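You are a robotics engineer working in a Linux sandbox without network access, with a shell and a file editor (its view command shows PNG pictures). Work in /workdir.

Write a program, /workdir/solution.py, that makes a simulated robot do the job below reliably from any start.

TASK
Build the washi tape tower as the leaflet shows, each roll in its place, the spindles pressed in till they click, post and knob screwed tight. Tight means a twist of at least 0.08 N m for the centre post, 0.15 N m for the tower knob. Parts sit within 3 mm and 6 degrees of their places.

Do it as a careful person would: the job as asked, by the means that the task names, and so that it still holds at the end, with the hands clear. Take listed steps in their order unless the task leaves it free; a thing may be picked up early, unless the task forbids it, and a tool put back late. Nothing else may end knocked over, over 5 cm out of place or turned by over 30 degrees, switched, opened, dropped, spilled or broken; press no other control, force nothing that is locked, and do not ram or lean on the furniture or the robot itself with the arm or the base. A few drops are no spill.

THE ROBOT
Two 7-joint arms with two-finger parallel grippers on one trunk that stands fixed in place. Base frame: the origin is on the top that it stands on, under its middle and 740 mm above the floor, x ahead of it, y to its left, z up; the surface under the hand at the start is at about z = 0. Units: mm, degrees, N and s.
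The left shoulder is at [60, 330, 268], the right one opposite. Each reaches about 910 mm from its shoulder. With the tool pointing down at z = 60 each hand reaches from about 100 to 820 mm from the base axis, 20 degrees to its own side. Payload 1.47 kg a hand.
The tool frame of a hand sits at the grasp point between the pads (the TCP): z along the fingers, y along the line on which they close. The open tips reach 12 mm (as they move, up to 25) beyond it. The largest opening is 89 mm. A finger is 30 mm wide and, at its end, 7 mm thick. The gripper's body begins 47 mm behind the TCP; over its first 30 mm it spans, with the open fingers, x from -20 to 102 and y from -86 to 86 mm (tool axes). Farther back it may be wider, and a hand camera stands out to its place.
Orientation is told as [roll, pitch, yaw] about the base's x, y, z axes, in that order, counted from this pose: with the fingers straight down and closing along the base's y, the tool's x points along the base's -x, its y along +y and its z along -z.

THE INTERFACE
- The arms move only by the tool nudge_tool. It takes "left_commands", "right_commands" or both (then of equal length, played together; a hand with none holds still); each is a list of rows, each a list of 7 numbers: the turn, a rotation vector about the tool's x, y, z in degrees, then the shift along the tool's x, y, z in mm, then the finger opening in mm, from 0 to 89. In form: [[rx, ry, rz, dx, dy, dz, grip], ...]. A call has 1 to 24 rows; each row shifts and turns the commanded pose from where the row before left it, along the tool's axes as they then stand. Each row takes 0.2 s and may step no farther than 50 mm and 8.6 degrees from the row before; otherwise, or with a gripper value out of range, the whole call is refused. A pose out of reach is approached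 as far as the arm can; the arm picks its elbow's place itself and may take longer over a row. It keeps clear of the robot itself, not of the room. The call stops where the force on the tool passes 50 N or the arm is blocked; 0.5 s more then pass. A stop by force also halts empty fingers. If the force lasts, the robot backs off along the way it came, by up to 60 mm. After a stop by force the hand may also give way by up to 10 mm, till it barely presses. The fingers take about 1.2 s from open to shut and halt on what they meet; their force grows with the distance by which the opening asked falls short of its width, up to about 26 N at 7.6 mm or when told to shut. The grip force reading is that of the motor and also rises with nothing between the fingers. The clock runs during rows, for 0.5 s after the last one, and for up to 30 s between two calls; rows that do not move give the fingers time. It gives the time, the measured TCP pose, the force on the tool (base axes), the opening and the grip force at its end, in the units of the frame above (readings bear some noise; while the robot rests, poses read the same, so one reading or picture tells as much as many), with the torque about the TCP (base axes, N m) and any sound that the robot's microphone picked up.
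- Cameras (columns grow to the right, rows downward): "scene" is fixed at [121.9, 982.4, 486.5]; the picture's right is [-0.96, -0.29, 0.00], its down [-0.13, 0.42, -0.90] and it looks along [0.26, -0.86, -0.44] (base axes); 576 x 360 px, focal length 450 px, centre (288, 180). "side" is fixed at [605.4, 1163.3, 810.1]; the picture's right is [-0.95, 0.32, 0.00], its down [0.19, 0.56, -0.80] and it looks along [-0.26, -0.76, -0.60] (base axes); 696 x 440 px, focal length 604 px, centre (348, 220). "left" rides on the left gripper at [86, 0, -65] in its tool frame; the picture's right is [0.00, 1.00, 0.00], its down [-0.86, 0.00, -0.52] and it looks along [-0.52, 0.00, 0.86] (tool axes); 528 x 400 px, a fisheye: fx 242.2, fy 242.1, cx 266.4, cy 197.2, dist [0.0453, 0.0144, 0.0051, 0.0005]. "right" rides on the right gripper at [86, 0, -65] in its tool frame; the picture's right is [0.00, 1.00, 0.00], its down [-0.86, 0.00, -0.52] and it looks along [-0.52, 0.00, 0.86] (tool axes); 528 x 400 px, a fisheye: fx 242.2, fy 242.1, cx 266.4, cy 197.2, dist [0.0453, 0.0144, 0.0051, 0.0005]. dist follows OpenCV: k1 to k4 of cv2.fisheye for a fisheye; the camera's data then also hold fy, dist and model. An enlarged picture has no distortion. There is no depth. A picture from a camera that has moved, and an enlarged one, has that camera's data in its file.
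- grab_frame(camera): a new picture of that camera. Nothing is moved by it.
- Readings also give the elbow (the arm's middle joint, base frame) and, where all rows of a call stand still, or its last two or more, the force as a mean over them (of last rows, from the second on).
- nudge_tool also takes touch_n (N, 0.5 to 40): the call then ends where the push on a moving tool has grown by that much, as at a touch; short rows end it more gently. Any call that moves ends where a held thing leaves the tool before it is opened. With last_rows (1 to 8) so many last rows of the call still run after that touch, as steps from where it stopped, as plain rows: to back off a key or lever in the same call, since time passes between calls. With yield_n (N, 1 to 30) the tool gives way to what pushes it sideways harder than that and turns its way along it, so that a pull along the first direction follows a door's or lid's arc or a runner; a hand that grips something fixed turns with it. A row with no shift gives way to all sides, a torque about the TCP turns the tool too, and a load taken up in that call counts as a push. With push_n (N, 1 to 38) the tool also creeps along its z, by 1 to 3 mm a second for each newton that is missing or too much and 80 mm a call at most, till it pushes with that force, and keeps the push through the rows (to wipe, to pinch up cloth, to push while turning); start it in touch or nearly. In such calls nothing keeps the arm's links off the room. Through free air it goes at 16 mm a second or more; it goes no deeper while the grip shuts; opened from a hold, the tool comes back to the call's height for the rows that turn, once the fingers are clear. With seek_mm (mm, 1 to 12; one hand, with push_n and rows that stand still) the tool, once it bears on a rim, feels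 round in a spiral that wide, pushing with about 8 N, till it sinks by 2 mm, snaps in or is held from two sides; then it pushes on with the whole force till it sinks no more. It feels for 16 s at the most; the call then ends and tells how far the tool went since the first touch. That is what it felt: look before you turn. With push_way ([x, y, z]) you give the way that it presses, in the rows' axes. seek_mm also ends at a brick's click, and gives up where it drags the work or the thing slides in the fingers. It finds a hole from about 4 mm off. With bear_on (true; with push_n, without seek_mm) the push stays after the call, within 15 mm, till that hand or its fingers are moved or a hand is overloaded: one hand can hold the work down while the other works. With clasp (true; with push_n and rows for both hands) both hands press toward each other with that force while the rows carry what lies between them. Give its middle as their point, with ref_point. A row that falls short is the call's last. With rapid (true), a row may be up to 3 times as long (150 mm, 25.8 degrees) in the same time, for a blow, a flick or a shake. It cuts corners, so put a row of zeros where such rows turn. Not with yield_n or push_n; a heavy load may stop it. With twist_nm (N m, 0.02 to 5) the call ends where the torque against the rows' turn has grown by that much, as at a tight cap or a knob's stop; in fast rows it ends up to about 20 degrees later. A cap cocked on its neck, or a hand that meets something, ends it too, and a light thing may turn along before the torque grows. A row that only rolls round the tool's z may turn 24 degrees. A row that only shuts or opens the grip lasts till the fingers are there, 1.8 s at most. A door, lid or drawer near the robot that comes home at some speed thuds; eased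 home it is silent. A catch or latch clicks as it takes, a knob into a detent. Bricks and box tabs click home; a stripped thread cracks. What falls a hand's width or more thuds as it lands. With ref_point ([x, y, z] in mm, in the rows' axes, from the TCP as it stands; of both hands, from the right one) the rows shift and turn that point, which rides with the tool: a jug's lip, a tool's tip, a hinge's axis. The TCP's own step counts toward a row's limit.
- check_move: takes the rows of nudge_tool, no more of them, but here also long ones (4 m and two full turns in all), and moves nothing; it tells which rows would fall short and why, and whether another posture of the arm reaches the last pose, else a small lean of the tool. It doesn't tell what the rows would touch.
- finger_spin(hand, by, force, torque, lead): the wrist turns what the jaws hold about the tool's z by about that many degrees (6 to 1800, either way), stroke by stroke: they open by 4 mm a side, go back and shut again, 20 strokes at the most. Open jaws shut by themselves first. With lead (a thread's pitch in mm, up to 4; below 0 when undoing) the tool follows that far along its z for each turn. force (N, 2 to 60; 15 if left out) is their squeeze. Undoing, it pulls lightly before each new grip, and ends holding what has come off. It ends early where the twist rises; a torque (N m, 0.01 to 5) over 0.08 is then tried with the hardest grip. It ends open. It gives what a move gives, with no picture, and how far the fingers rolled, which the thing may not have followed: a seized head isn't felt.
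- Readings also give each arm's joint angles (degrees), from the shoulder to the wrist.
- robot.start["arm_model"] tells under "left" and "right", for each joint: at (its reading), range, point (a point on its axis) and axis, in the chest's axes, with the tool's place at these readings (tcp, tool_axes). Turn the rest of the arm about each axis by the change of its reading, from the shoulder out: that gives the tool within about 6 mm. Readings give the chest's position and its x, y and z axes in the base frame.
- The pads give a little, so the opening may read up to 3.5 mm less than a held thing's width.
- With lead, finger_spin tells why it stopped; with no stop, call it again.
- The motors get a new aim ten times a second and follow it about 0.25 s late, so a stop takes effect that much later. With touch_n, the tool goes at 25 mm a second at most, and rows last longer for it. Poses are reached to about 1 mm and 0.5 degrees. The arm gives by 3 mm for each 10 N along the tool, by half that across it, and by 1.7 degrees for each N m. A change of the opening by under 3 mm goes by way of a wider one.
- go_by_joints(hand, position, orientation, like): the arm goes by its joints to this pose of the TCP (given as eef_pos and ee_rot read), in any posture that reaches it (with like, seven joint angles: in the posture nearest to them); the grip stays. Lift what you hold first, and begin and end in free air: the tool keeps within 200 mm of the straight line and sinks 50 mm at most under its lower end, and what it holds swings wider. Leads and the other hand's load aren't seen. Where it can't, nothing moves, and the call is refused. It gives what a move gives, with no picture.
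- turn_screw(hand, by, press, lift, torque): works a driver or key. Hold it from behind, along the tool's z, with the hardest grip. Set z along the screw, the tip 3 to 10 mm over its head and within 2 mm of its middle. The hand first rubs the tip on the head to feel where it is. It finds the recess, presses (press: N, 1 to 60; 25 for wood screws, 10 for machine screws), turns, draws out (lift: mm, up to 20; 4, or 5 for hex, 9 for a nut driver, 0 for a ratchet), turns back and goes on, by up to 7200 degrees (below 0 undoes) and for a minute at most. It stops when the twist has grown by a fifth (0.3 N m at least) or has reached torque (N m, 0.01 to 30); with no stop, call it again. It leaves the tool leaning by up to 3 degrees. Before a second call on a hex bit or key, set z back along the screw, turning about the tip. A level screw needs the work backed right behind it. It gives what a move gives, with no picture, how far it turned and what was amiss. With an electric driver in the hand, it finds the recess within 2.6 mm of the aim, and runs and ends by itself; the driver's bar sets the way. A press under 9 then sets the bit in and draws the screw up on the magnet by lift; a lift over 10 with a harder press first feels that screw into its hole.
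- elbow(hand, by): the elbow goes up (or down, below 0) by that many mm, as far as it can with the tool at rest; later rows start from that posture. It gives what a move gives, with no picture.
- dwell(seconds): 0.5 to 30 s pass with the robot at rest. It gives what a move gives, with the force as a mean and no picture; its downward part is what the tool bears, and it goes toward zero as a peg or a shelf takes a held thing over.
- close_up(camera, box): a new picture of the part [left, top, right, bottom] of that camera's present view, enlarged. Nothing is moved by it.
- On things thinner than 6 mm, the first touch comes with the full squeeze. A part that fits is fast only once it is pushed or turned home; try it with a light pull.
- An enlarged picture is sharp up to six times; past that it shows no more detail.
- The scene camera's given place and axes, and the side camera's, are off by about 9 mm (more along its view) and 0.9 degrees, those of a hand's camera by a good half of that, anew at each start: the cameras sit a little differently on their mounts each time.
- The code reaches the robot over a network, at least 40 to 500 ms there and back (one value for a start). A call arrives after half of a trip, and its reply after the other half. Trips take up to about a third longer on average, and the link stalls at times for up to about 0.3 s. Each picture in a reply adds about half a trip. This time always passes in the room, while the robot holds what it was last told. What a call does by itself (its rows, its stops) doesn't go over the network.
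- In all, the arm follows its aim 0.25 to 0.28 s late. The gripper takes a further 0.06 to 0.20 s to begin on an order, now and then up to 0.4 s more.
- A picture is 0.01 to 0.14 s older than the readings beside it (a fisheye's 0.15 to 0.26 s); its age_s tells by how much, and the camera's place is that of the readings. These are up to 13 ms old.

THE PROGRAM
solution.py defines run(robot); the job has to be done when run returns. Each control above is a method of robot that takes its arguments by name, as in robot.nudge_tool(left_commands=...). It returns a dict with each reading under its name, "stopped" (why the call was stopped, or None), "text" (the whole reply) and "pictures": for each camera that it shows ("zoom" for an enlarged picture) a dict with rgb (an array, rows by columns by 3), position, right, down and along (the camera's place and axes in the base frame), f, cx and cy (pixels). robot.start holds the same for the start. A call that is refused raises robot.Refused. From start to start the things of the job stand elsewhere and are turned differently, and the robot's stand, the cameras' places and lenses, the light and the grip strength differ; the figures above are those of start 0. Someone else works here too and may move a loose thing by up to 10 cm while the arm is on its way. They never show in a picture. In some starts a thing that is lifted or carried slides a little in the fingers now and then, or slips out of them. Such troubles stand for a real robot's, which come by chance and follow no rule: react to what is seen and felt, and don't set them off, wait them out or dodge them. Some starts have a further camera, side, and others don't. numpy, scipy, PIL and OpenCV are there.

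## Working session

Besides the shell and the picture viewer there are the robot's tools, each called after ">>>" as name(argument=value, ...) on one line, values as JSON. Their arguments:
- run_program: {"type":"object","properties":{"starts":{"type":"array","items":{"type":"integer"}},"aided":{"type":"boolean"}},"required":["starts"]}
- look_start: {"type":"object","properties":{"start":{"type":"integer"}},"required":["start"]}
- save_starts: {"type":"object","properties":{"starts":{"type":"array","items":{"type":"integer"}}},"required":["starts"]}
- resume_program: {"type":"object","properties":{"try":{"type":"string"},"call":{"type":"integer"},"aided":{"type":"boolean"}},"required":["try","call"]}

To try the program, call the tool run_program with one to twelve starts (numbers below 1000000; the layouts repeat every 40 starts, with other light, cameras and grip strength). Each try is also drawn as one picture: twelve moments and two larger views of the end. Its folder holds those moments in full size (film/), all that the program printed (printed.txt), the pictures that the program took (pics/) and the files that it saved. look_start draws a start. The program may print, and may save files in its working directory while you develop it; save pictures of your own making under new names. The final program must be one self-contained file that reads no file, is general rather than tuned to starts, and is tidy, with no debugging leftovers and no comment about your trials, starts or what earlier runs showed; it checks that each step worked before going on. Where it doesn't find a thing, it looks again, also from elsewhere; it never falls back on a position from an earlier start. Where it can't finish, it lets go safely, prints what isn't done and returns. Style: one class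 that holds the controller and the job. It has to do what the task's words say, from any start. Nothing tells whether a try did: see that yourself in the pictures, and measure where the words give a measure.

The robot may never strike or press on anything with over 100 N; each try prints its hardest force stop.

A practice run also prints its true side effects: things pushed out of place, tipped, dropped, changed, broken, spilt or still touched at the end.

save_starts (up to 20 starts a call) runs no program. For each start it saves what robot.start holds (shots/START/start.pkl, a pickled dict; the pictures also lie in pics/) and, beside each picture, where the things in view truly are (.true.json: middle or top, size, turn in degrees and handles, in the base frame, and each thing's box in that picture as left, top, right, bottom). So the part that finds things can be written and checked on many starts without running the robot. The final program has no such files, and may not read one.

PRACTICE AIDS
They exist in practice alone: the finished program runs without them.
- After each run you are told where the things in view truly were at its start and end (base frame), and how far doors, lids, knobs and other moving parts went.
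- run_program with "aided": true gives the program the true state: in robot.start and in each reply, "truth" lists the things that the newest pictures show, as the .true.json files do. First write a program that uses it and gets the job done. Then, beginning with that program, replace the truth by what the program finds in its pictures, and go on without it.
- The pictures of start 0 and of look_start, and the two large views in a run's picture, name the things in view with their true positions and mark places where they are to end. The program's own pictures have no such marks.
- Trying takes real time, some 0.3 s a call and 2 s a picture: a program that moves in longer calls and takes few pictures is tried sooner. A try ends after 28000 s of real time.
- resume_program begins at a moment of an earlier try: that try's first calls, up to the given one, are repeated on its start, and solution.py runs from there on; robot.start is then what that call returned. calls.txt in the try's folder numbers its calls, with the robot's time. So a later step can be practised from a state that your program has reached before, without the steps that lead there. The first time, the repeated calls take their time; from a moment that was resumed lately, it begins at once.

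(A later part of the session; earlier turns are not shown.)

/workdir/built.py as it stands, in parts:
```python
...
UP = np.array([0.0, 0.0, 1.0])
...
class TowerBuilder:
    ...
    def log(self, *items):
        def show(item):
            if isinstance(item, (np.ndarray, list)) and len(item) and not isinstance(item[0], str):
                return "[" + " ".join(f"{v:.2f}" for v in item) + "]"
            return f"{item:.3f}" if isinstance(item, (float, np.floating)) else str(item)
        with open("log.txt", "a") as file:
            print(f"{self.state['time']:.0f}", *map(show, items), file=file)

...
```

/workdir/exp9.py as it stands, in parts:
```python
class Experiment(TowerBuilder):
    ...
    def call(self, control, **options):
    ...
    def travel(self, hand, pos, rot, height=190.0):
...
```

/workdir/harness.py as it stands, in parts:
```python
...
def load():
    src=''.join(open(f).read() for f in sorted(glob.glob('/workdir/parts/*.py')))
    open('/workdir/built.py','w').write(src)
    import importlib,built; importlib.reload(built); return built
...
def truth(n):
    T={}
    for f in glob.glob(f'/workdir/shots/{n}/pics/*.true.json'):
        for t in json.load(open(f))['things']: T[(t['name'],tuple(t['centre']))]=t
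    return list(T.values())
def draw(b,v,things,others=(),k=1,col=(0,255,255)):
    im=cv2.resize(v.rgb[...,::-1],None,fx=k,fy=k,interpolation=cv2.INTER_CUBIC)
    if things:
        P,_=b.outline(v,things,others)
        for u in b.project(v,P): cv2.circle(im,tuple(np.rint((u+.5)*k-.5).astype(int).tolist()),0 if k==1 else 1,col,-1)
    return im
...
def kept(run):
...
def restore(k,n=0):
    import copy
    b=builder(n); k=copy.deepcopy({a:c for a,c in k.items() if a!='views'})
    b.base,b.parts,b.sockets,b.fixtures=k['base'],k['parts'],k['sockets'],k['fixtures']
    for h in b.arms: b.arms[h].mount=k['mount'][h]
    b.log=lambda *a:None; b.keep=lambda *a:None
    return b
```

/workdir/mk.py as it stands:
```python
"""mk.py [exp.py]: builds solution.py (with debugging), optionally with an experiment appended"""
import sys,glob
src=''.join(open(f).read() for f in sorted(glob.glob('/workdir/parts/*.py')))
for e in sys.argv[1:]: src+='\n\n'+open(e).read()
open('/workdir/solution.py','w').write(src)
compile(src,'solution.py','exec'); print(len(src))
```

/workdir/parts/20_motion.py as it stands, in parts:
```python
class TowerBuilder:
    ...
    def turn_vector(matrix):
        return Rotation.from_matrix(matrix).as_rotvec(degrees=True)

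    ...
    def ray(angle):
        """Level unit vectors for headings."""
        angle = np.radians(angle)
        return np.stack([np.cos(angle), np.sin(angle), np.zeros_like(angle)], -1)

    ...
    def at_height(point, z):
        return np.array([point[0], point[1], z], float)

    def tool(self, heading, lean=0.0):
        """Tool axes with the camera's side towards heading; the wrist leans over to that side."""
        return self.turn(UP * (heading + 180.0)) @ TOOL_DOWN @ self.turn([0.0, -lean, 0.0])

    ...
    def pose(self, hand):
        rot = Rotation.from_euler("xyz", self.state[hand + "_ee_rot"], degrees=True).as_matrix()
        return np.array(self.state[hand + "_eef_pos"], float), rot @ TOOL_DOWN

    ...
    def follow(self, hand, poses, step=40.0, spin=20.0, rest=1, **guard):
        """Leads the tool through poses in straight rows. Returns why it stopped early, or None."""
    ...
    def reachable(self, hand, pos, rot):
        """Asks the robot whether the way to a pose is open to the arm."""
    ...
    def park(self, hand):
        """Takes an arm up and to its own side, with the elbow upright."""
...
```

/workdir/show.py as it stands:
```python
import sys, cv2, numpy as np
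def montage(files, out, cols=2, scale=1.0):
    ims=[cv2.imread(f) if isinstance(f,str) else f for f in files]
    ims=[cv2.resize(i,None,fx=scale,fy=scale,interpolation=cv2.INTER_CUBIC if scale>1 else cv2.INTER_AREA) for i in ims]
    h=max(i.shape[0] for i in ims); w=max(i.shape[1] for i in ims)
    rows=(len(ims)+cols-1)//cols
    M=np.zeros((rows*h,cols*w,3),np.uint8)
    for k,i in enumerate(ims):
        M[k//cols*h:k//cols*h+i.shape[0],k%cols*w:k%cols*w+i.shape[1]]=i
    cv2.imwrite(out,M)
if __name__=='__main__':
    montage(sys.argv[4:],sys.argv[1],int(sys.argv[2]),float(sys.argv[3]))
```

```bash
cd /workdir && grep -n "TROUBLE" runs/028_start21/log.txt | head -3 | cut -c1-200; n=$(grep -n "TROUBLE" runs/028_start21/log.txt | head -1 | cut -d: -f1); sed -n "$((n-8)),\$p" runs/028_start21/log.txt | grep -v "found" | cut -c1-260 | head -70
```

```text
391:951 TROUBLE yellow roll it is not in the fingers [198.10 340.80 31.10] 0.000 0
408:1020 TROUBLE yellow roll the left arm does not reach [134. 385.  87.] [134.30 384.00 176.10] 61.800 0
425:1087 TROUBLE yellow roll the left arm does not reach [134. 385.  87.] [132.80 387.10 101.20] 61.700 0
929       [-0.53 -0.52 -0.59] [-0.32 0.52 -0.06]
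929 seated [-0.53 -0.52 -0.20] 0
932   tower [341.14 15.40 0.02] [0.02 0.04 -0.10] 0 -19.741 q 0.629
932 inspect blue roll [0.10 -1.07 -1.21] q 0.598
932 plan yellow roll left lean 25.000 heading -0.000 21.919 [0.00 0.00 0.00] False
938   joints [16.70 -47.00 -16.70 158.70 -8.90 92.60 9.60]
941 pick yellow roll [193.93 340.98 0.02] [0.83 0.14 0.02] q 0.517
951 gripped 0.000 20.500 [9.26 0.00 29.98]
951 TROUBLE yellow roll it is not in the fingers [198.10 340.80 31.10] 0.000 0
962   joints [52.90 -47.00 -35.20 144.40 -25.60 78.10 -82.60]
968   joints [20.00 -39.90 -19.40 145.40 -13.10 73.20 13.20]
972   joints [-11.20 -37.70 -4.00 146.00 -2.80 71.50 111.10]
972   change [330.00 610.00 15.00] 0.470
972   change [364.00 60.00 15.00] 0.420
997   joints [-32.30 -37.30 -21.10 152.50 -14.20 63.70 112.70]
1003   joints [1.30 -41.50 -33.00 151.50 -22.90 66.90 20.50]
1008   joints [36.40 -50.20 -44.50 150.80 -34.20 72.90 -69.10]
1008   fallen? yellow roll 0.720 [129.54 380.45 7.50] [0.00 0.00 1.00] [0.55 0.84 0.45 0.00]
1008   fallen? yellow roll 0.719 [129.55 380.45 7.50] [0.00 0.00 1.00] [0.55 0.84 0.45 0.00]
1008   fallen? yellow roll 0.690 [129.52 380.41 7.26] [-0.01 -0.00 1.00] [0.56 0.86 0.42 1.00]
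1008   fallen? yellow roll 0.447 [134.01 380.62 21.00] [0.27 0.96 0.00] [0.29 0.76 1.92 0.00]
1008 check left [134.86 383.52 32.23] left hand would fall short: row 15 (row 15: the arm would meet the robot's body; short by 61.0 mm and 0.0 degrees; no clear posture reaches the last pose from here; it does with the tool turned by [-11.0, -6.0, 8.0] degree
1008 plan yellow roll left lean 33.000 heading 45.000 11.258 [0.00 0.00 0.00] False
1019   joints [-11.20 -53.60 -26.60 161.20 -9.00 100.90 24.00]
1020 TROUBLE yellow roll the left arm does not reach [134. 385.  87.] [134.30 384.00 176.10] 61.800 0
1030   joints [-41.20 -38.10 -12.20 145.70 -7.80 71.90 107.90]
1035   joints [-7.50 -40.40 -23.10 145.00 -15.30 73.80 15.10]
1039   joints [29.20 -47.20 -35.00 144.40 -25.20 78.20 -74.70]
1039   change [66.00 510.00 15.00] 0.585
1039   change [28.00 472.00 15.00] 0.573
1062   joints [28.40 -45.20 -38.60 151.00 -27.90 69.70 -74.30]
1067   joints [-6.10 -39.20 -26.80 152.10 -18.00 65.20 16.50]
1072   joints [-39.90 -36.10 -14.90 152.40 -9.60 63.20 108.30]
1072   fallen? yellow roll 0.708 [129.62 380.56 7.50] [0.00 0.00 1.00] [0.54 0.82 1.21 0.00]
1072   fallen? yellow roll 0.707 [129.61 380.56 7.50] [0.00 0.00 1.00] [0.54 0.82 1.21 0.00]
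1072   fallen? yellow roll 0.673 [129.69 380.65 7.42] [-0.01 -0.01 1.00] [0.55 0.82 1.23 1.00]
1072   fallen? yellow roll 0.671 [129.66 380.60 7.40] [-0.01 -0.01 1.00] [0.55 0.82 1.23 1.00]
1072 check left [134.94 383.63 32.23] left hand would fall short: row 15 (row 15: the arm would meet the robot's body; short by 60.0 mm and 0.0 degrees; no clear posture reaches the last pose from here; it does with the tool turned by [-11.0, -6.0, 8.0] degree
1072 plan yellow roll left lean 33.000 heading 45.000 11.291 [0.00 0.00 0.00] False
1084   joints [-10.80 -53.90 -27.60 161.00 -9.60 101.20 24.20]
1087 TROUBLE yellow roll the left arm does not reach [134. 385.  87.] [132.80 387.10 101.20] 61.700 0
1096   joints [-39.80 -38.10 -13.50 145.70 -8.60 71.90 108.30]
1101   joints [-6.10 -41.10 -24.00 145.40 -16.40 73.90 16.20]
1106   joints [30.20 -47.20 -35.50 144.40 -25.70 78.30 -74.10]
1106   change [56.00 508.00 15.00] 0.592
1106   change [30.00 472.00 15.00] 0.576
1130   joints [29.30 -45.30 -39.20 151.00 -28.50 69.80 -73.70]
1135   joints [-5.20 -39.00 -27.10 151.70 -18.50 65.70 16.80]
1140   joints [-39.10 -35.70 -15.00 152.00 -10.00 63.70 109.10]
1140   fallen? yellow roll 0.721 [129.78 380.42 7.50] [0.00 0.00 1.00] [0.56 0.83 0.70 0.00]
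1140   fallen? yellow roll 0.720 [129.78 380.42 7.50] [0.00 0.00 1.00] [0.55 0.83 0.70 0.00]
1140   fallen? yellow roll 0.686 [129.84 380.49 7.50] [-0.01 -0.01 1.00] [0.56 0.83 0.74 1.00]
1140   fallen? yellow roll 0.683 [129.87 380.49 7.50] [-0.01 -0.01 1.00] [0.56 0.82 0.77 1.00]
1140 check left [135.10 383.49 32.23] left hand would fall short: row 15 (row 15: the arm would meet the robot's body; short by 57.0 mm and 0.0 degrees; no clear posture reaches the last pose from here; it does with the tool turned by [-2.0, -14.0, 6.0] degree
1140 plan yellow roll left lean 33.000 heading 45.000 11.298 [0.00 0.00 0.00] False
1151   joints [-10.10 -54.20 -28.00 161.10 -9.60 101.20 24.90]
1152 TROUBLE yellow roll the left arm does not reach [134. 385.  87.] [133.30 384.60 176.40] 61.600 0
1162   joints [-39.50 -38.30 -13.10 145.90 -8.60 71.90 108.30]
1167   joints [-5.80 -41.10 -23.90 145.30 -16.30 74.10 16.30]
1172   joints [31.10 -47.90 -35.80 144.70 -26.40 78.70 -73.70]
1172   change [62.00 506.00 15.00] 0.579
1172   change [32.00 472.00 15.00] 0.568
1196   joints [30.10 -45.90 -40.20 151.10 -29.10 70.00 -73.40]
1200   joints [-4.70 -39.40 -27.90 151.80 -18.70 65.40 17.10]
1205   joints [-38.10 -36.50 -16.60 152.60 -10.70 63.10 109.50]
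1205   fallen? yellow roll 0.680 [129.46 380.46 7.50] [0.00 0.00 1.00] [0.52 0.81 0.42 0.00]
1205   fallen? yellow roll 0.678 [129.44 380.45 7.50] [0.00 0.00 1.00] [0.52 0.81 0.44 0.00]
1205   fallen? yellow roll 0.648 [129.50 380.48 7.45] [-0.02 -0.02 1.00] [0.52 0.82 0.39 1.00]
1205   fallen? yellow roll 0.647 [129.50 380.51 7.43] [-0.02 -0.02 1.00] [0.52 0.82 0.41 1.00]
1205 check left [134.79 383.53 32.23] left hand would fall short: row 15 (row 15: the arm would meet the robot's body; short by 60.0 mm and 0.0 degrees; no clear posture reaches the last pose from here; it does with the tool turned by [-11.0, -6.0, 8.0] degree
```

```bash
cd /workdir && n=$(grep -n "TROUBLE" runs/028_start25/log.txt | head -1 | cut -d: -f1); sed -n "$((n-22)),\$p" runs/028_start25/log.txt | grep -v "found" | cut -c1-220 | head -90
```

```text
331 stroke 4 280.028 False twist None 0 [393.60 78.10 73.80] 73.810 [1.05 -1.43 1.56] -0.010 0
343      press [395.60 78.90 75.30] [-0.37 -0.27 0.12]
345      press [395.70 78.90 75.30] [-2.02 1.22 4.57]
347 stroke 5 27.287 True twist 0.140 0 [396.10 79.00 75.10] 73.734 [0.58 0.85 0.30] 0.040 0
356      press [396.00 78.90 74.10] [-0.28 0.10 0.42]
358      press [396.00 78.90 74.10] [-2.21 1.30 4.98]
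359      press [396.10 78.90 74.10] [-3.45 2.05 7.17]
367 stroke 6 18.291 True twist 0.140 1 [396.70 79.20 74.10] 73.734 [0.07 0.35 0.02] 0.030 0
377      press [396.80 79.20 74.00] [0.07 0.01 0.12]
378      press [396.80 79.10 74.00] [-2.00 1.44 5.15]
380      press [396.90 79.10 74.00] [-3.45 2.91 9.33]
382 stroke 7 1.508 True twist 0.140 2 [396.70 79.20 74.00] 73.734 [-0.09 0.26 0.95] -0.020 0
382      press [396.70 79.20 74.00] [-0.09 0.26 0.95]
386   tower [395.98 77.39 0.11] [-0.72 -1.81 0.11] 0 -2.335 q 0.676
386 inspect centre post [-0.20 -0.23 0.06] q 0.624
386 plan spindle in the brown ring left lean 0.000 heading -60.000 21.828 [0.00 0.00 0.00] False
392   joints [44.20 39.70 32.40 72.60 -21.00 73.60 16.50]
394 pick spindle in the brown ring [325.10 -249.81 -0.04] [0.41 0.10 -0.04] q 0.438
404 gripped 25.800 27.600 [-0.14 0.00 70.10]
410   joints [15.50 -0.30 18.30 122.40 -0.10 57.80 31.50]
412      held [0.65 -0.97 0.01] [0.09 -0.56 -0.00] 0.232
412   tower [395.21 77.49 0.60] [-0.77 0.11 0.49] 0 -2.317 q 0.607
420 TROUBLE spindle in the brown ring the left arm does not reach [441.  76. 113.] [441.90 75.70 115.20] 10.000 0
432   joints [12.00 -5.60 17.70 119.10 1.60 66.40 115.20]
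438   joints [15.60 2.90 18.40 110.00 -1.20 67.30 0.50]
444   joints [18.60 -5.50 17.80 119.00 1.60 66.70 -118.30]
444   tower [396.09 77.57 0.10] [0.88 0.08 -0.50] 0 -2.343 q 0.655
444 inspect spindle in the brown ring [-0.13 -0.08 -2.55] q 0.143
444   change [450.00 62.00 15.00] 0.647
444   change [570.00 270.00 15.00] 0.362
444   change [408.00 76.00 15.00] 0.360
472   joints [19.20 0.20 18.70 121.30 -0.30 59.00 -116.30]
478   joints [21.60 8.50 13.60 111.60 -2.40 60.40 1.70]
485   joints [22.90 -0.60 8.50 122.30 -0.20 58.30 117.10]
485   fallen? spindle in the brown ring 0.308 [433.90 72.11 28.00] [1.00 -0.07 0.00] [0.20 0.64 3.00 0.00]
485   fallen? spindle in the brown ring 0.303 [426.06 73.53 28.00] [-0.99 0.14 -0.00] [0.21 0.46 1.55 0.00]
485   fallen? spindle in the brown ring 0.279 [436.54 60.64 56.00] [0.00 0.00 1.00] [0.16 0.57 0.85 0.00]
485   fallen? spindle in the brown ring 0.261 [454.12 64.77 56.50] [0.00 0.00 -1.00] [0.15 0.57 0.68 0.00]
499   joints [8.50 7.10 -5.00 113.30 1.10 59.60 116.10]
506   joints [3.80 8.90 3.50 110.80 -0.90 60.30 1.30]
511   joints [-1.80 7.10 12.00 113.20 -1.90 59.70 -115.50]
511   fallen? spindle in the brown ring 0.170 [585.50 275.16 41.50] [0.00 -0.00 -1.00] [0.16 0.43 5.64 0.00]
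511   fallen? spindle in the brown ring 0.161 [609.14 287.92 28.00] [0.66 0.75 -0.00] [0.11 0.65 5.86 0.00]
511   fallen? spindle in the brown ring 0.159 [590.38 249.05 41.00] [0.00 0.00 1.00] [0.16 0.52 7.04 0.00]
511   fallen? spindle in the brown ring 0.153 [601.16 280.58 28.00] [-0.65 -0.76 0.00] [0.12 0.66 6.98 0.00]
527   joints [13.30 -9.10 25.30 130.60 4.90 57.70 -120.50]
534   joints [7.80 -0.10 28.10 121.60 0.20 58.30 -0.40]
539   joints [2.30 -9.50 29.10 130.70 5.60 57.40 111.80]
539   fallen? spindle in the brown ring 0.323 [432.69 73.15 28.00] [-0.99 0.16 -0.00] [0.20 0.64 0.52 0.00]
539   fallen? spindle in the brown ring 0.283 [436.61 73.52 56.50] [0.00 0.00 -1.00] [0.18 0.53 0.49 0.00]
539   fallen? spindle in the brown ring 0.268 [434.51 62.23 56.00] [0.00 0.00 1.00] [0.15 0.57 0.52 0.00]
539   fallen? spindle in the brown ring 0.263 [426.97 77.58 28.00] [0.92 -0.39 0.00] [0.17 0.56 3.00 0.00]
551   joints [21.50 -15.90 9.40 117.90 2.80 77.90 -60.10]
551 base [395.40 77.43 0.36] 0.447 0.679
561   joints [3.70 -10.10 -13.10 115.40 -2.10 74.50 -78.60]
566   joints [20.10 -37.40 3.90 137.70 2.40 79.90 -87.60]
572   joints [20.60 9.40 17.90 93.90 -3.20 77.50 -30.90]
577   joints [39.00 22.40 31.20 79.20 -11.10 81.60 -40.20]
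582   joints [46.40 39.90 22.80 50.60 -14.70 91.60 -16.10]
589   joints [59.00 12.00 5.30 90.20 -1.20 77.80 144.50]
594   joints [40.10 7.50 -4.70 96.10 0.70 76.30 105.40]
599   joints [34.90 -37.60 -5.70 137.60 -3.60 80.00 120.90]
605   joints [30.50 -13.40 -33.10 116.80 -7.60 74.60 70.00]
609   joints [11.60 -41.30 -32.20 134.50 -21.00 82.60 89.20]
609   change [446.00 64.00 15.00] 0.668
609   change [444.00 108.00 15.00] 0.262
609   change [406.00 84.00 15.00] 0.252
647   joints [38.00 -1.00 -6.80 123.00 0.20 57.90 116.30]
653   joints [35.20 7.00 -0.70 113.10 0.30 59.80 -0.10]
659   joints [32.60 -1.20 5.30 123.00 0.10 57.90 -117.10]
659   fallen? spindle in the brown ring 0.296 [443.13 57.00 44.57] [-0.38 -0.02 0.92] [0.20 0.68 1.15 1.00]
659   fallen? spindle in the brown ring 0.294 [437.03 61.23 56.50] [0.00 0.00 -1.00] [0.17 0.62 1.27 0.00]
659   fallen? spindle in the brown ring 0.278 [444.17 68.06 28.00] [-0.75 0.66 -0.00] [0.15 0.67 1.24 0.00]
659   fallen? spindle in the brown ring 0.271 [436.76 61.15 56.00] [0.00 0.00 1.00] [0.16 0.57 0.71 0.00]
678   joints [30.20 -6.20 3.10 128.30 0.40 57.40 -117.00]
684   joints [25.80 2.30 4.10 119.10 0.10 58.50 -0.30]
691   joints [21.10 -5.60 5.10 128.00 0.80 57.90 115.80]
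691   fallen? spindle in the brown ring 0.260 [441.83 81.15 56.50] [0.00 0.00 -1.00] [0.17 0.43 1.00 0.00]
691   fallen? spindle in the brown ring 0.231 [422.75 87.47 28.00] [0.88 -0.47 0.00] [0.17 0.43 3.00 0.00]
691   fallen? spindle in the brown ring 0.222 [416.67 95.95 28.00] [-0.80 0.59 -0.00] [0.18 0.25 2.41 0.00]
691   fallen? spindle in the brown ring 0.199 [420.83 93.01 56.00] [0.00 0.00 1.00] [0.15 0.33 3.00 0.00]
705   joints [23.50 -9.20 7.60 131.60 1.60 57.80 114.80]
712   joints [28.90 -1.10 6.30 122.90 0.40 58.30 -0.20]
717   joints [34.90 -9.60 4.10 132.10 0.40 57.40 -116.50]
717   fallen? spindle in the brown ring 0.308 [432.85 72.68 28.00] [-0.98 0.19 -0.00] [0.19 0.58 1.33 0.00]
717   fallen? spindle in the brown ring 0.276 [432.93 71.30 28.00] [1.00 0.03 0.00] [0.18 0.58 3.00 0.00]
717   fallen? spindle in the brown ring 0.270 [434.45 62.44 56.00] [0.00 0.00 1.00] [0.15 0.58 1.56 0.00]
717   fallen? spindle in the brown ring 0.266 [436.82 72.96 56.50] [0.00 -0.00 -1.00] [0.15 0.58 0.95 0.00]
726   joints [1.70 -5.80 -22.30 111.30 -2.20 73.90 -71.70]
730   joints [20.40 -38.40 -9.50 138.10 -6.30 79.80 -77.90]
```

```bash
cd /workdir && grep -E "found|plan|calibrated" runs/028_start14/log.txt | cut -c1-120 | head -30; n=$(grep -n "TROUBLE" runs/028_start14/log.txt | head -1 | cut -d: -f1); sed -n "$((n-10)),\$p" runs/028_start14/log.txt | cut -c1-240 | head -50
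```

```text
59 calibrated left 0.739 [315.63 -52.85 0.00] [3.22 0.77 8.15 0.09 0.01 0.69]
117   found cream roll [162.30 -81.97 0.00] [0.00 0.00 1.00] 1.427 [0.21 -0.10 -0.18] 0.179
117   found knob [307.40 -364.44 0.00] [0.00 0.00 1.00] 1.362 [-0.59 0.08 0.03] 0.205
117   found teal roll [245.49 189.68 0.00] [0.00 0.00 1.00] 1.333 [-0.24 -0.50 -0.43] 0.621
117   found orange roll [153.70 -213.70 0.00] [0.00 0.00 1.00] 1.329 [-0.16 0.21 0.31] 0.354
117   found pink roll [386.44 174.53 0.00] [0.00 0.00 1.00] 1.328 [0.11 0.15 -0.24] 0.575
117   found blue roll [458.88 308.26 0.00] [0.00 0.00 1.00] 1.324 [-0.28 -0.24 -0.63] 0.527
117   found yellow roll [266.63 303.57 0.00] [0.00 0.00 1.00] 1.318 [-0.04 -0.03 0.38] 0.714
117   found purple roll [160.21 212.59 0.00] [0.00 0.00 1.00] 1.307 [-0.21 0.07 -0.46] 0.406
117   found black roll [373.84 302.45 0.00] [0.00 0.00 1.00] 1.270 [-0.66 -0.05 -0.16] 0.438
117   found brown roll [200.77 83.35 0.00] [0.00 0.00 1.00] 1.258 [-0.46 0.11 0.03] 0.374
117   found red roll [323.59 94.36 0.00] [0.00 0.00 1.00] 1.250 [-0.41 0.49 0.13] 1.282
117   found green roll [105.46 103.58 0.00] [0.00 0.00 1.00] 1.249 [-0.38 -0.35 0.02] 0.814
117   found centre post [424.32 -206.45 4.00] [0.00 0.00 1.00] 1.137 [-0.45 0.24 0.52] 0.768
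117   found spindle in the brown ring [218.64 -280.74 0.00] [0.00 0.00 1.00] 1.135 [-0.51 0.10 0.23] 0.300
117   found plate [296.84 -228.27 0.00] [0.00 0.00 1.00] 1.126 [-0.29 0.00 -0.16] 0.753
117   found spindle in the green ring [361.83 -350.27 0.00] [0.00 0.00 1.00] 0.897 [-0.34 0.06 0.11] 1.581
117   found spindle in the red ring [159.46 -332.77 0.00] [0.00 0.00 1.00] 0.844 [-0.40 0.09 0.24] 0.633
117 plan centre post left lean 0.000 heading -60.000 21.869 [0.00 0.00 0.00] False
392 plan spindle in the brown ring right lean 15.000 heading 15.000 19.171 [0.00 0.00 0.00] False
422 calibrated right 0.755 [310.46 -54.53 0.00] [-3.47 -4.06 -12.65 0.14 0.33 0.26]
523 plan spindle in the green ring right lean 0.000 heading -0.000 21.879 [0.00 0.00 0.00] False
631   found orange roll [151.34 -213.46 0.00] [0.00 0.00 1.00] 1.309 [-0.11 0.25 0.31] 0.997
631   found spindle in the red ring [157.47 -332.39 0.00] [0.00 0.00 1.00] 0.872 [-0.32 0.07 0.20] 0.912
671 plan spindle in the red ring right lean 33.000 heading -0.000 21.784 [0.00 0.00 0.00] False
729   found orange roll [151.36 -213.22 0.00] [0.00 0.00 1.00] 1.323 [-0.09 0.22 0.28] 0.848
729   found spindle in the red ring [157.52 -332.28 0.00] [0.00 0.00 1.00] 0.835 [-0.36 0.05 0.20] 1.066
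770 plan spindle in the red ring right lean 33.000 heading -0.000 21.772 [0.00 0.00 0.00] False
826   found orange roll [151.67 -213.32 0.00] [0.00 0.00 1.00] 1.320 [-0.09 0.22 0.27] 0.985
826   found spindle in the red ring [157.67 -332.21 0.00] [0.00 0.00 1.00] 0.876 [-0.36 0.08 0.21] 0.733
585 check right [165.34 -336.17 74.24] right hand would fall short: row 18 (row 18: the arm would meet the robot's body; short by 104.0 mm and 0.0 degrees; no clear posture reaches the last pose from here)
585 check right [165.34 -329.37 74.24] right hand would fall short: row 18 (row 18: the arm would meet the robot's body; short by 104.0 mm and 0.0 degrees; no clear posture reaches the last pose from here)
585 check right [164.26 -337.58 74.24] right hand would fall short: row 18 (row 18: the arm would meet the robot's body; short by 106.0 mm and 0.0 degrees; no clear posture reaches the last pose from here)
585 check right [163.81 -332.77 74.03] right hand would fall short: row 18 (row 18: the arm would meet the robot's body; short by 34.0 mm and 0.0 degrees; no clear posture reaches the last pose from here)
585 check right [166.25 -332.77 74.24] right hand would fall short: row 18 (row 18: the arm would meet the robot's body; short by 31.0 mm and 0.0 degrees; no clear posture reaches the last pose from here)
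585 check right [166.02 -334.53 74.24] right hand would fall short: row 18 (row 18: the arm would meet the robot's body; short by 33.0 mm and 0.0 degrees; no clear posture reaches the last pose from here; it does with the tool turned by [-2
585 check right [166.02 -331.01 74.24] right hand would fall short: row 18 (row 18: the arm would meet the robot's body; short by 99.0 mm and 0.0 degrees; no clear posture reaches the last pose from here)
585 check right [165.34 -336.17 74.24] right hand would fall short: row 18 (row 18: the arm would meet the robot's body; short by 104.0 mm and 0.0 degrees; no clear posture reaches the last pose from here)
585 check right [165.34 -329.37 74.24] right hand would fall short: row 18 (row 18: the arm would meet the robot's body; short by 104.0 mm and 0.0 degrees; no clear posture reaches the last pose from here)
585 check right [164.26 -337.58 74.24] right hand would fall short: row 18 (row 18: the arm would meet the robot's body; short by 106.0 mm and 0.0 degrees; no clear posture reaches the last pose from here)
585 TROUBLE spindle in the red ring no hand gets at it [340.20 -24.20 162.00] 35.200 0
618   joints [-61.70 -46.10 33.30 144.80 23.90 77.10 78.90]
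624   joints [-27.30 -40.30 20.90 145.60 13.70 73.20 -13.70]
631   joints [6.10 -37.60 7.70 145.80 4.90 71.50 -107.60]
631   found orange roll [151.34 -213.46 0.00] [0.00 0.00 1.00] 1.309 [-0.11 0.25 0.31] 0.997
631   found spindle in the red ring [157.47 -332.39 0.00] [0.00 0.00 1.00] 0.872 [-0.32 0.07 0.20] 0.912
631   change [386.00 -512.00 15.00] 0.527
631   change [322.00 -512.00 15.00] 0.466
658   joints [7.00 -35.40 8.20 152.70 5.30 62.60 -107.50]
664   joints [-25.00 -37.50 21.70 152.40 14.50 63.80 -12.50]
671   joints [-58.90 -43.30 35.40 151.90 25.50 67.80 79.90]
671   fallen? spindle in the red ring 0.655 [158.12 -332.24 41.50] [0.00 0.00 1.00] [0.51 0.70 1.12 0.00]
671   fallen? spindle in the red ring 0.590 [158.36 -332.29 42.11] [0.00 0.00 1.00] [0.53 0.50 1.08 1.00]
671   fallen? spindle in the red ring 0.586 [157.88 -332.19 41.00] [0.00 0.00 1.00] [0.49 0.50 1.01 0.00]
671   fallen? spindle in the red ring 0.395 [158.36 -332.30 56.50] [0.00 -0.00 -1.00] [0.30 0.49 1.18 0.00]
671 plan spindle in the red ring right lean 33.000 heading -0.000 21.784 [0.00 0.00 0.00] False
687   joints [-20.00 -46.60 17.60 159.50 6.60 98.50 -12.40]
690 pick spindle in the red ring [157.05 -331.76 -0.04] [-1.07 0.48 -0.04] q 0.529
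698 TROUBLE spindle in the red ring the fingers met something on their way down [164.60 -331.30 103.00] 45.500 0
710 TROUBLE spindle in the red ring the right arm does not reach [ 338. -247.  250.] [338.30 -248.30 301.10] 88.500 0
717   joints [12.90 -37.20 3.00 145.80 1.80 71.30 -104.00]
723   joints [-20.60 -38.90 15.70 145.60 10.40 72.60 -10.10]
729   joints [-54.40 -43.30 28.20 145.40 19.60 75.20 83.10]
729   found orange roll [151.36 -213.22 0.00] [0.00 0.00 1.00] 1.323 [-0.09 0.22 0.28] 0.848
729   found spindle in the red ring [157.52 -332.28 0.00] [0.00 0.00 1.00] 0.835 [-0.36 0.05 0.20] 1.066
729   change [386.00 -510.00 15.00] 0.530
729   change [322.00 -512.00 15.00] 0.481
755   joints [-53.80 -40.70 30.90 151.70 21.60 66.30 83.40]
762   joints [-21.20 -36.80 18.00 152.50 11.90 63.40 -10.50]
770   joints [10.90 -35.20 4.70 152.80 3.00 62.30 -105.10]
770   fallen? spindle in the red ring 0.688 [158.09 -332.60 41.50] [0.00 0.00 1.00] [0.55 0.70 0.92 0.00]
770   fallen? spindle in the red ring 0.624 [157.97 -332.61 41.00] [0.00 0.00 1.00] [0.52 0.50 0.88 0.00]
770   fallen? spindle in the red ring 0.609 [158.11 -332.61 41.68] [0.00 -0.00 1.00] [0.55 0.50 0.91 1.00]
770   fallen? spindle in the red ring 0.422 [158.17 -332.58 56.50] [0.00 -0.00 -1.00] [0.32 0.53 0.92 0.00]
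770 plan spindle in the red ring right lean 33.000 heading -0.000 21.772 [0.00 0.00 0.00] False
787   joints [-20.70 -46.40 18.00 159.30 6.70 98.50 -12.80]
790 pick spindle in the red ring [157.16 -331.81 -0.02] [-0.93 0.79 -0.02] q 0.514
796 TROUBLE spindle in the red ring the fingers met something on their way down [163.30 -333.70 103.10] 46.200 0
808 TROUBLE spindle in the red ring the right arm does not reach [ 338. -248.  250.] [336.90 -250.40 303.60] 88.900 0
814   joints [14.10 -37.00 2.00 145.70 1.30 71.40 -103.80]
```

```bash
cd /workdir && cat harness.py | head -80; grep -n "^ *[0-9]* " runs/028_start25/calls.txt | awk '$0 ~ / 4(0[4-9]|1[0-9]|2[0-2])\./' | cut -c1-260 | head -20; head -3 runs/028_start25/calls.txt | cut -c1-200
```

```text
import pickle,glob,json,numpy as np,cv2,time,types,sys
from types import SimpleNamespace
from show import montage
def load():
    src=''.join(open(f).read() for f in sorted(glob.glob('/workdir/parts/*.py')))
    open('/workdir/built.py','w').write(src)
    import importlib,built; importlib.reload(built); return built
S=load()
def builder(n=0):
    return S.TowerBuilder(SimpleNamespace(start=pickle.load(open(f'/workdir/shots/{n if n<28 else 0}/start.pkl','rb'))))
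def toview(b,p,hand='left',gap=88.8):
    v=b.view(p.get('hand',hand),p); v.tag=p['tag']; v.gap=gap
    if 'rot' in p:
        from lib0 import rmat
        v.tool=(np.array(p['tcp']),rmat(p['rot']))
    else: v.tool=p['tcp']
    return v
def truth(n):
    T={}
    for f in glob.glob(f'/workdir/shots/{n}/pics/*.true.json'):
        for t in json.load(open(f))['things']: T[(t['name'],tuple(t['centre']))]=t
    return list(T.values())
def draw(b,v,things,others=(),k=1,col=(0,255,255)):
    im=cv2.resize(v.rgb[...,::-1],None,fx=k,fy=k,interpolation=cv2.INTER_CUBIC)
    if things:
        P,_=b.outline(v,things,others)
        for u in b.project(v,P): cv2.circle(im,tuple(np.rint((u+.5)*k-.5).astype(int).tolist()),0 if k==1 else 1,col,-1)
    return im
def survey(run,n):
    b=builder(n); V,base,mount=pickle.load(open(f'/workdir/runs/{run}_start{n}/views.pkl','rb')); b.arms['left'].mount=mount; b.base=base
    return b,V,truth(n)
SURV=[('014',19),('015',0),('015',1),('015',7),('015',24)]
def kept(run):
    f=open(f'/workdir/runs/{run}/kept.pkl','rb'); out=[]
    while True:
        try: k=pickle.load(f)
        except EOFError: break
        for v in k['views']:
            if v.rgb.ndim<3: v.rgb=cv2.imdecode(v.rgb,1)
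        out.append(k)
    return out
def restore(k,n=0):
    import copy
    b=builder(n); k=copy.deepcopy({a:c for a,c in k.items() if a!='views'})
    b.base,b.parts,b.sockets,b.fixtures=k['base'],k['parts'],k['sockets'],k['fixtures']
    for h in b.arms: b.arms[h].mount=k['mount'][h]
    b.log=lambda *a:None; b.keep=lambda *a:None
    return b
200:200 405.0 s nudge_tool
201:201 405.5 s check_move
202:202 409.6 s nudge_tool
203:203 411.2 s nudge_tool
204:204 412.4 s nudge_tool
205:205 412.9 s close_up
206:206 415.2 s nudge_tool
207:207 416.9 s nudge_tool
208:208 418.5 s nudge_tool
209:209 420.2 s nudge_tool
210:210 422.2 s nudge_tool
1 1.8 s nudge_tool
2 5.5 s go_by_joints
3 7.2 s nudge_tool
```

```bash
cd /workdir && python3 - <<'EOF'
import json,glob,numpy as np
for s in range(28):
    f=sorted(glob.glob(f'shots/{s}/pics/*.true.json'))
    T={}
    for g in f:
        d=json.load(open(g))
        d=d if isinstance(d,list) else d.get('things',d)
        for t in d: T[tuple(t['centre'])]=t['name']
    o=[]
    for c,n in T.items():
        for sh in ((60,330),(60,-330),(0,0)):
            r=np.hypot(c[0]-sh[0],c[1]-sh[1])
            if r<175: o.append(f"{n.split()[-1]}{sh[1]:+d}:{r:.0f}")
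    print(s,' '.join(o))
import pickle
st=pickle.load(open('shots/0/start.pkl','rb'))
m=st['arm_model']['left']
for k in m: print(k,np.round(m[k],1).tolist())
EOF
```

```text
0 roll+330:147 roll+330:130 roll+330:131
1 roll+330:104
2 plate+330:163 roll+330:156
3 roll+330:167 roll+0:169
4 roll+330:91 roll+330:149
5 plate+0:138 roll+330:162 spindle+330:119
6 roll+330:99 roll+0:159 roll+330:139 spindle+0:91
7 roll+0:167
8 plate-330:169 roll+330:160 roll+330:123 roll+0:136 roll+0:138
9 plate+330:153 roll+330:106
10 spindle+330:146
11 roll+0:149 roll+330:127
12 plate+0:169 roll+330:146 roll+330:114 roll+330:99
13 roll+0:174 roll+330:143 roll+0:119 roll+330:128
14 roll-330:149 roll+0:148 roll+330:153 spindle-330:167 spindle-330:99
15 plate-330:151 roll+330:149
16 roll+0:173 roll+330:171 roll+330:111
17 roll+0:169 roll+330:119
18 roll+0:160 roll+330:152 roll+330:122 roll+330:102 spindle+330:166
19 roll+0:120 roll+330:137 roll+0:149 roll+0:99 roll+330:138
20 roll+330:121
21 roll+330:152 roll+330:134 roll+330:151
22 roll+330:161
23 roll+0:155
24 plate-330:174 roll+330:124
25 roll+0:140 roll+330:163
26 roll+0:164 roll+330:105
27 roll+0:149 roll+330:150 roll+0:165
at [72.4, -62.8, -40.6, 125.5, -37.1, 106.5, -141.2]
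range [[-175.0, 175.0], [-116.0, 118.0], [-175.0, 175.0], [-3.0, 181.0], [-175.0, 175.0], [-95.0, 178.0], [-175.0, 175.0]]
point [[60.0, 330.0, 0.0], [60.0, 330.0, 0.0], [-18.9, 578.3, 134.1], [19.2, 571.3, 169.5], [290.8, 413.0, 326.0], [290.8, 413.0, 326.0], [350.0, 365.3, 229.0]]
axis [[0.0, 0.0, -1.0], [1.0, 0.3, 0.0], [0.3, -0.8, -0.5], [0.6, 0.5, -0.6], [-0.7, 0.6, -0.3], [0.6, 0.8, -0.0], [0.0, 0.0, 1.0]]Traceback (most recent call last):
  File "<stdin>", line 18, in <module>
    return _wrapfunc(a, 'round', decimals=decimals, out=out)
    return _wrapit(obj, method, *args, **kwds)
    result = getattr(arr, method)(*args, **kwds)
numpy._core._exceptions._UFuncOutputCastingError: Cannot cast ufunc 'multiply' output from dtype('float64') to dtype('bool') with casting rule 'same_kind'
```

```bash
cd /workdir && cat > exp10.py <<'EOF'
class Experiment(TowerBuilder):
    def test(self, hand, r, azimuth, offset, lean, z):
        shoulder = self.arms["right"].shoulder
        pos, rot = self.at_height(shoulder + r * self.ray(azimuth), z), self.tool(azimuth + offset, lean)
        self.arms[hand].grip = 62.0
        coarse = self.reachable(hand, pos, rot)
        try:
            self.travel(hand, self.at_height(pos, 190.0), rot)
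        except RuntimeError as e:
            print(hand, r, offset, lean, "coarse", coarse, "TOP FAIL", self.pose(hand)[0].round(), str(e)[:60])
            self.arms[hand].aim = self.pose(hand)
            self.park(hand)
            return
        rows = [[0.0, 0.0, 0.0, *map(float, rot.T @ ((z - 190.0) / 20.0 * UP)), 62.0]] * 20
        text = self.call("check_move", **{hand + "_commands": rows})["text"]
        stopped = self.follow(hand, [(pos, rot)], step=15.0, rest=3)
        now, now_rot = self.pose(hand)
        print(hand, r, offset, lean, "coarse", coarse, "fine", "ok" if "every row" in text else text[27:50], "miss", (now - pos).round(), np.linalg.norm(self.turn_vector(now_rot.T @ rot)).round(1), stopped and stopped[:50], np.round(self.state[hand + "_joint angles"]).astype(int))
        if np.linalg.norm(now - pos) > 3: self.log(self.state["text"])
        self.arms[hand].aim = now, rot
        self.follow(hand, [(self.at_height(pos, 190.0), rot)])
        self.arms[hand].aim = self.pose(hand)

    def build(self):
        self.leaflet = 600.0
        self.park("right")
        self.park("left")
        which = KEYS[round(self.robot.start["left_eef_pos"][0])]
        tests = [[("right", r, -70, o, l, 32) for l, o in ((33, 0), (33, 30), (25, 0)) for r in (115, 100, 88, 78)],
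                 [("right", r, -70, o, l, 22) for l, o in ((-55, 150), (-55, 120), (-45, 150), (-55, -120)) for r in (100, 88, 78)],
                 [("right", r, -70, o, l, z) for l, o, z in ((33, 0, 74), (45, 0, 70), (40, 0, 45), (33, -30, 74)) for r in (105, 90, 78)],
                 [("left", r, 10, o, l, 32) for l, o in ((33, 0), (33, 45), (15, 0), (-45, -140)) for r in (100, 88, 78)]][which]
        for test in tests:
            self.test(*test)


def run(robot):
    Experiment(robot).build()
EOF
python3 - <<'EOF'
import pickle,numpy as np
from harness import truth
for s in range(28):
    T=truth(s)
    a=min(np.hypot(t['centre'][0]-220,t['centre'][1]+290) for t in T)
    b=min(np.hypot(t['centre'][0]-120,t['centre'][1]+480) for t in T)
    print(s,round(a),round(b),pickle.load(open(f'shots/{s}/start.pkl','rb'))['left_eef_pos'][0],end=' | ')
EOF
python3 - <<'EOF'
from harness import *
K=kept('028_start25')
ims=[]
for k in K:
    if 390<k['time']<490 and k['tag'] in('present','pick','examine'):
        b=restore(k)
        for v in k['views'][:2]:
            print(k['tag'],k['time'])
            im=draw(b,v,k['things'][:1] if k['tag']=='present' else []); ims.append(cv2.resize(im,(560,560)))
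cv2.imwrite('v/a.png',np.vstack([np.hstack(ims[:2]),np.hstack(ims[2:4])]))
EOF
```

```text
0 186 376 349.7 | 1 464 645 68.0 | 2 534 728 68.1 | 3 124 308 374.9 | 4 171 372 432.0 | 5 280 457 437.5 | 6 71 272 400.3 | 7 147 333 382.7 | 8 68 162 368.7 | 9 452 662 68.5 | 10 423 635 385.0 | 11 92 281 454.9 | 12 356 570 438.3 | 13 41 199 391.6 | 14 10 153 386.8 | 15 28 222 376.8 | 16 128 304 439.6 | 17 203 379 405.7 | 18 128 338 386.3 | 19 32 243 439.0 | 20 120 314 384.5 | 21 134 349 419.8 | 22 127 288 462.1 | 23 65 216 441.3 | 24 105 288 391.7 | 25 112 308 392.9 | 26 61 276 424.4 | 27 45 260 406.9 | pick 393.9
present 412.4
examine 484.7
examine 484.7
```

View /workdir/v/a.png

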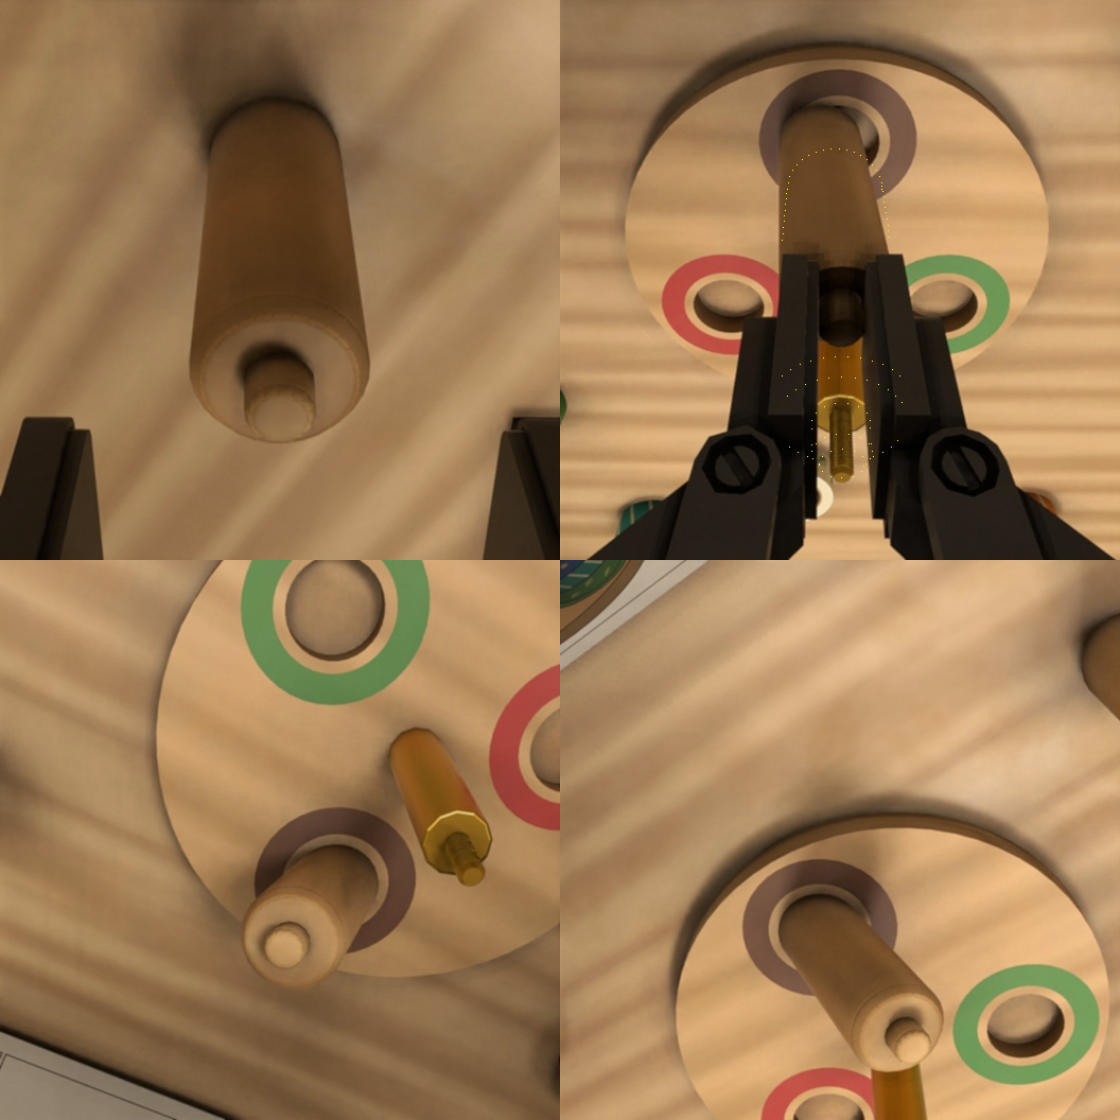

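```bash
cd /workdir && sed -i 's/which = KEYS\[round(self.robot.start\["left_eef_pos"\]\[0\])\]/which = int(np.abs(np.array([350, 406, 438, 385]) - self.robot.start["left_eef_pos"][0]).argmin())/' exp10.py && cp solution.py solution_028.py && python3 mk.py exp10.py
```

```text
97230
```

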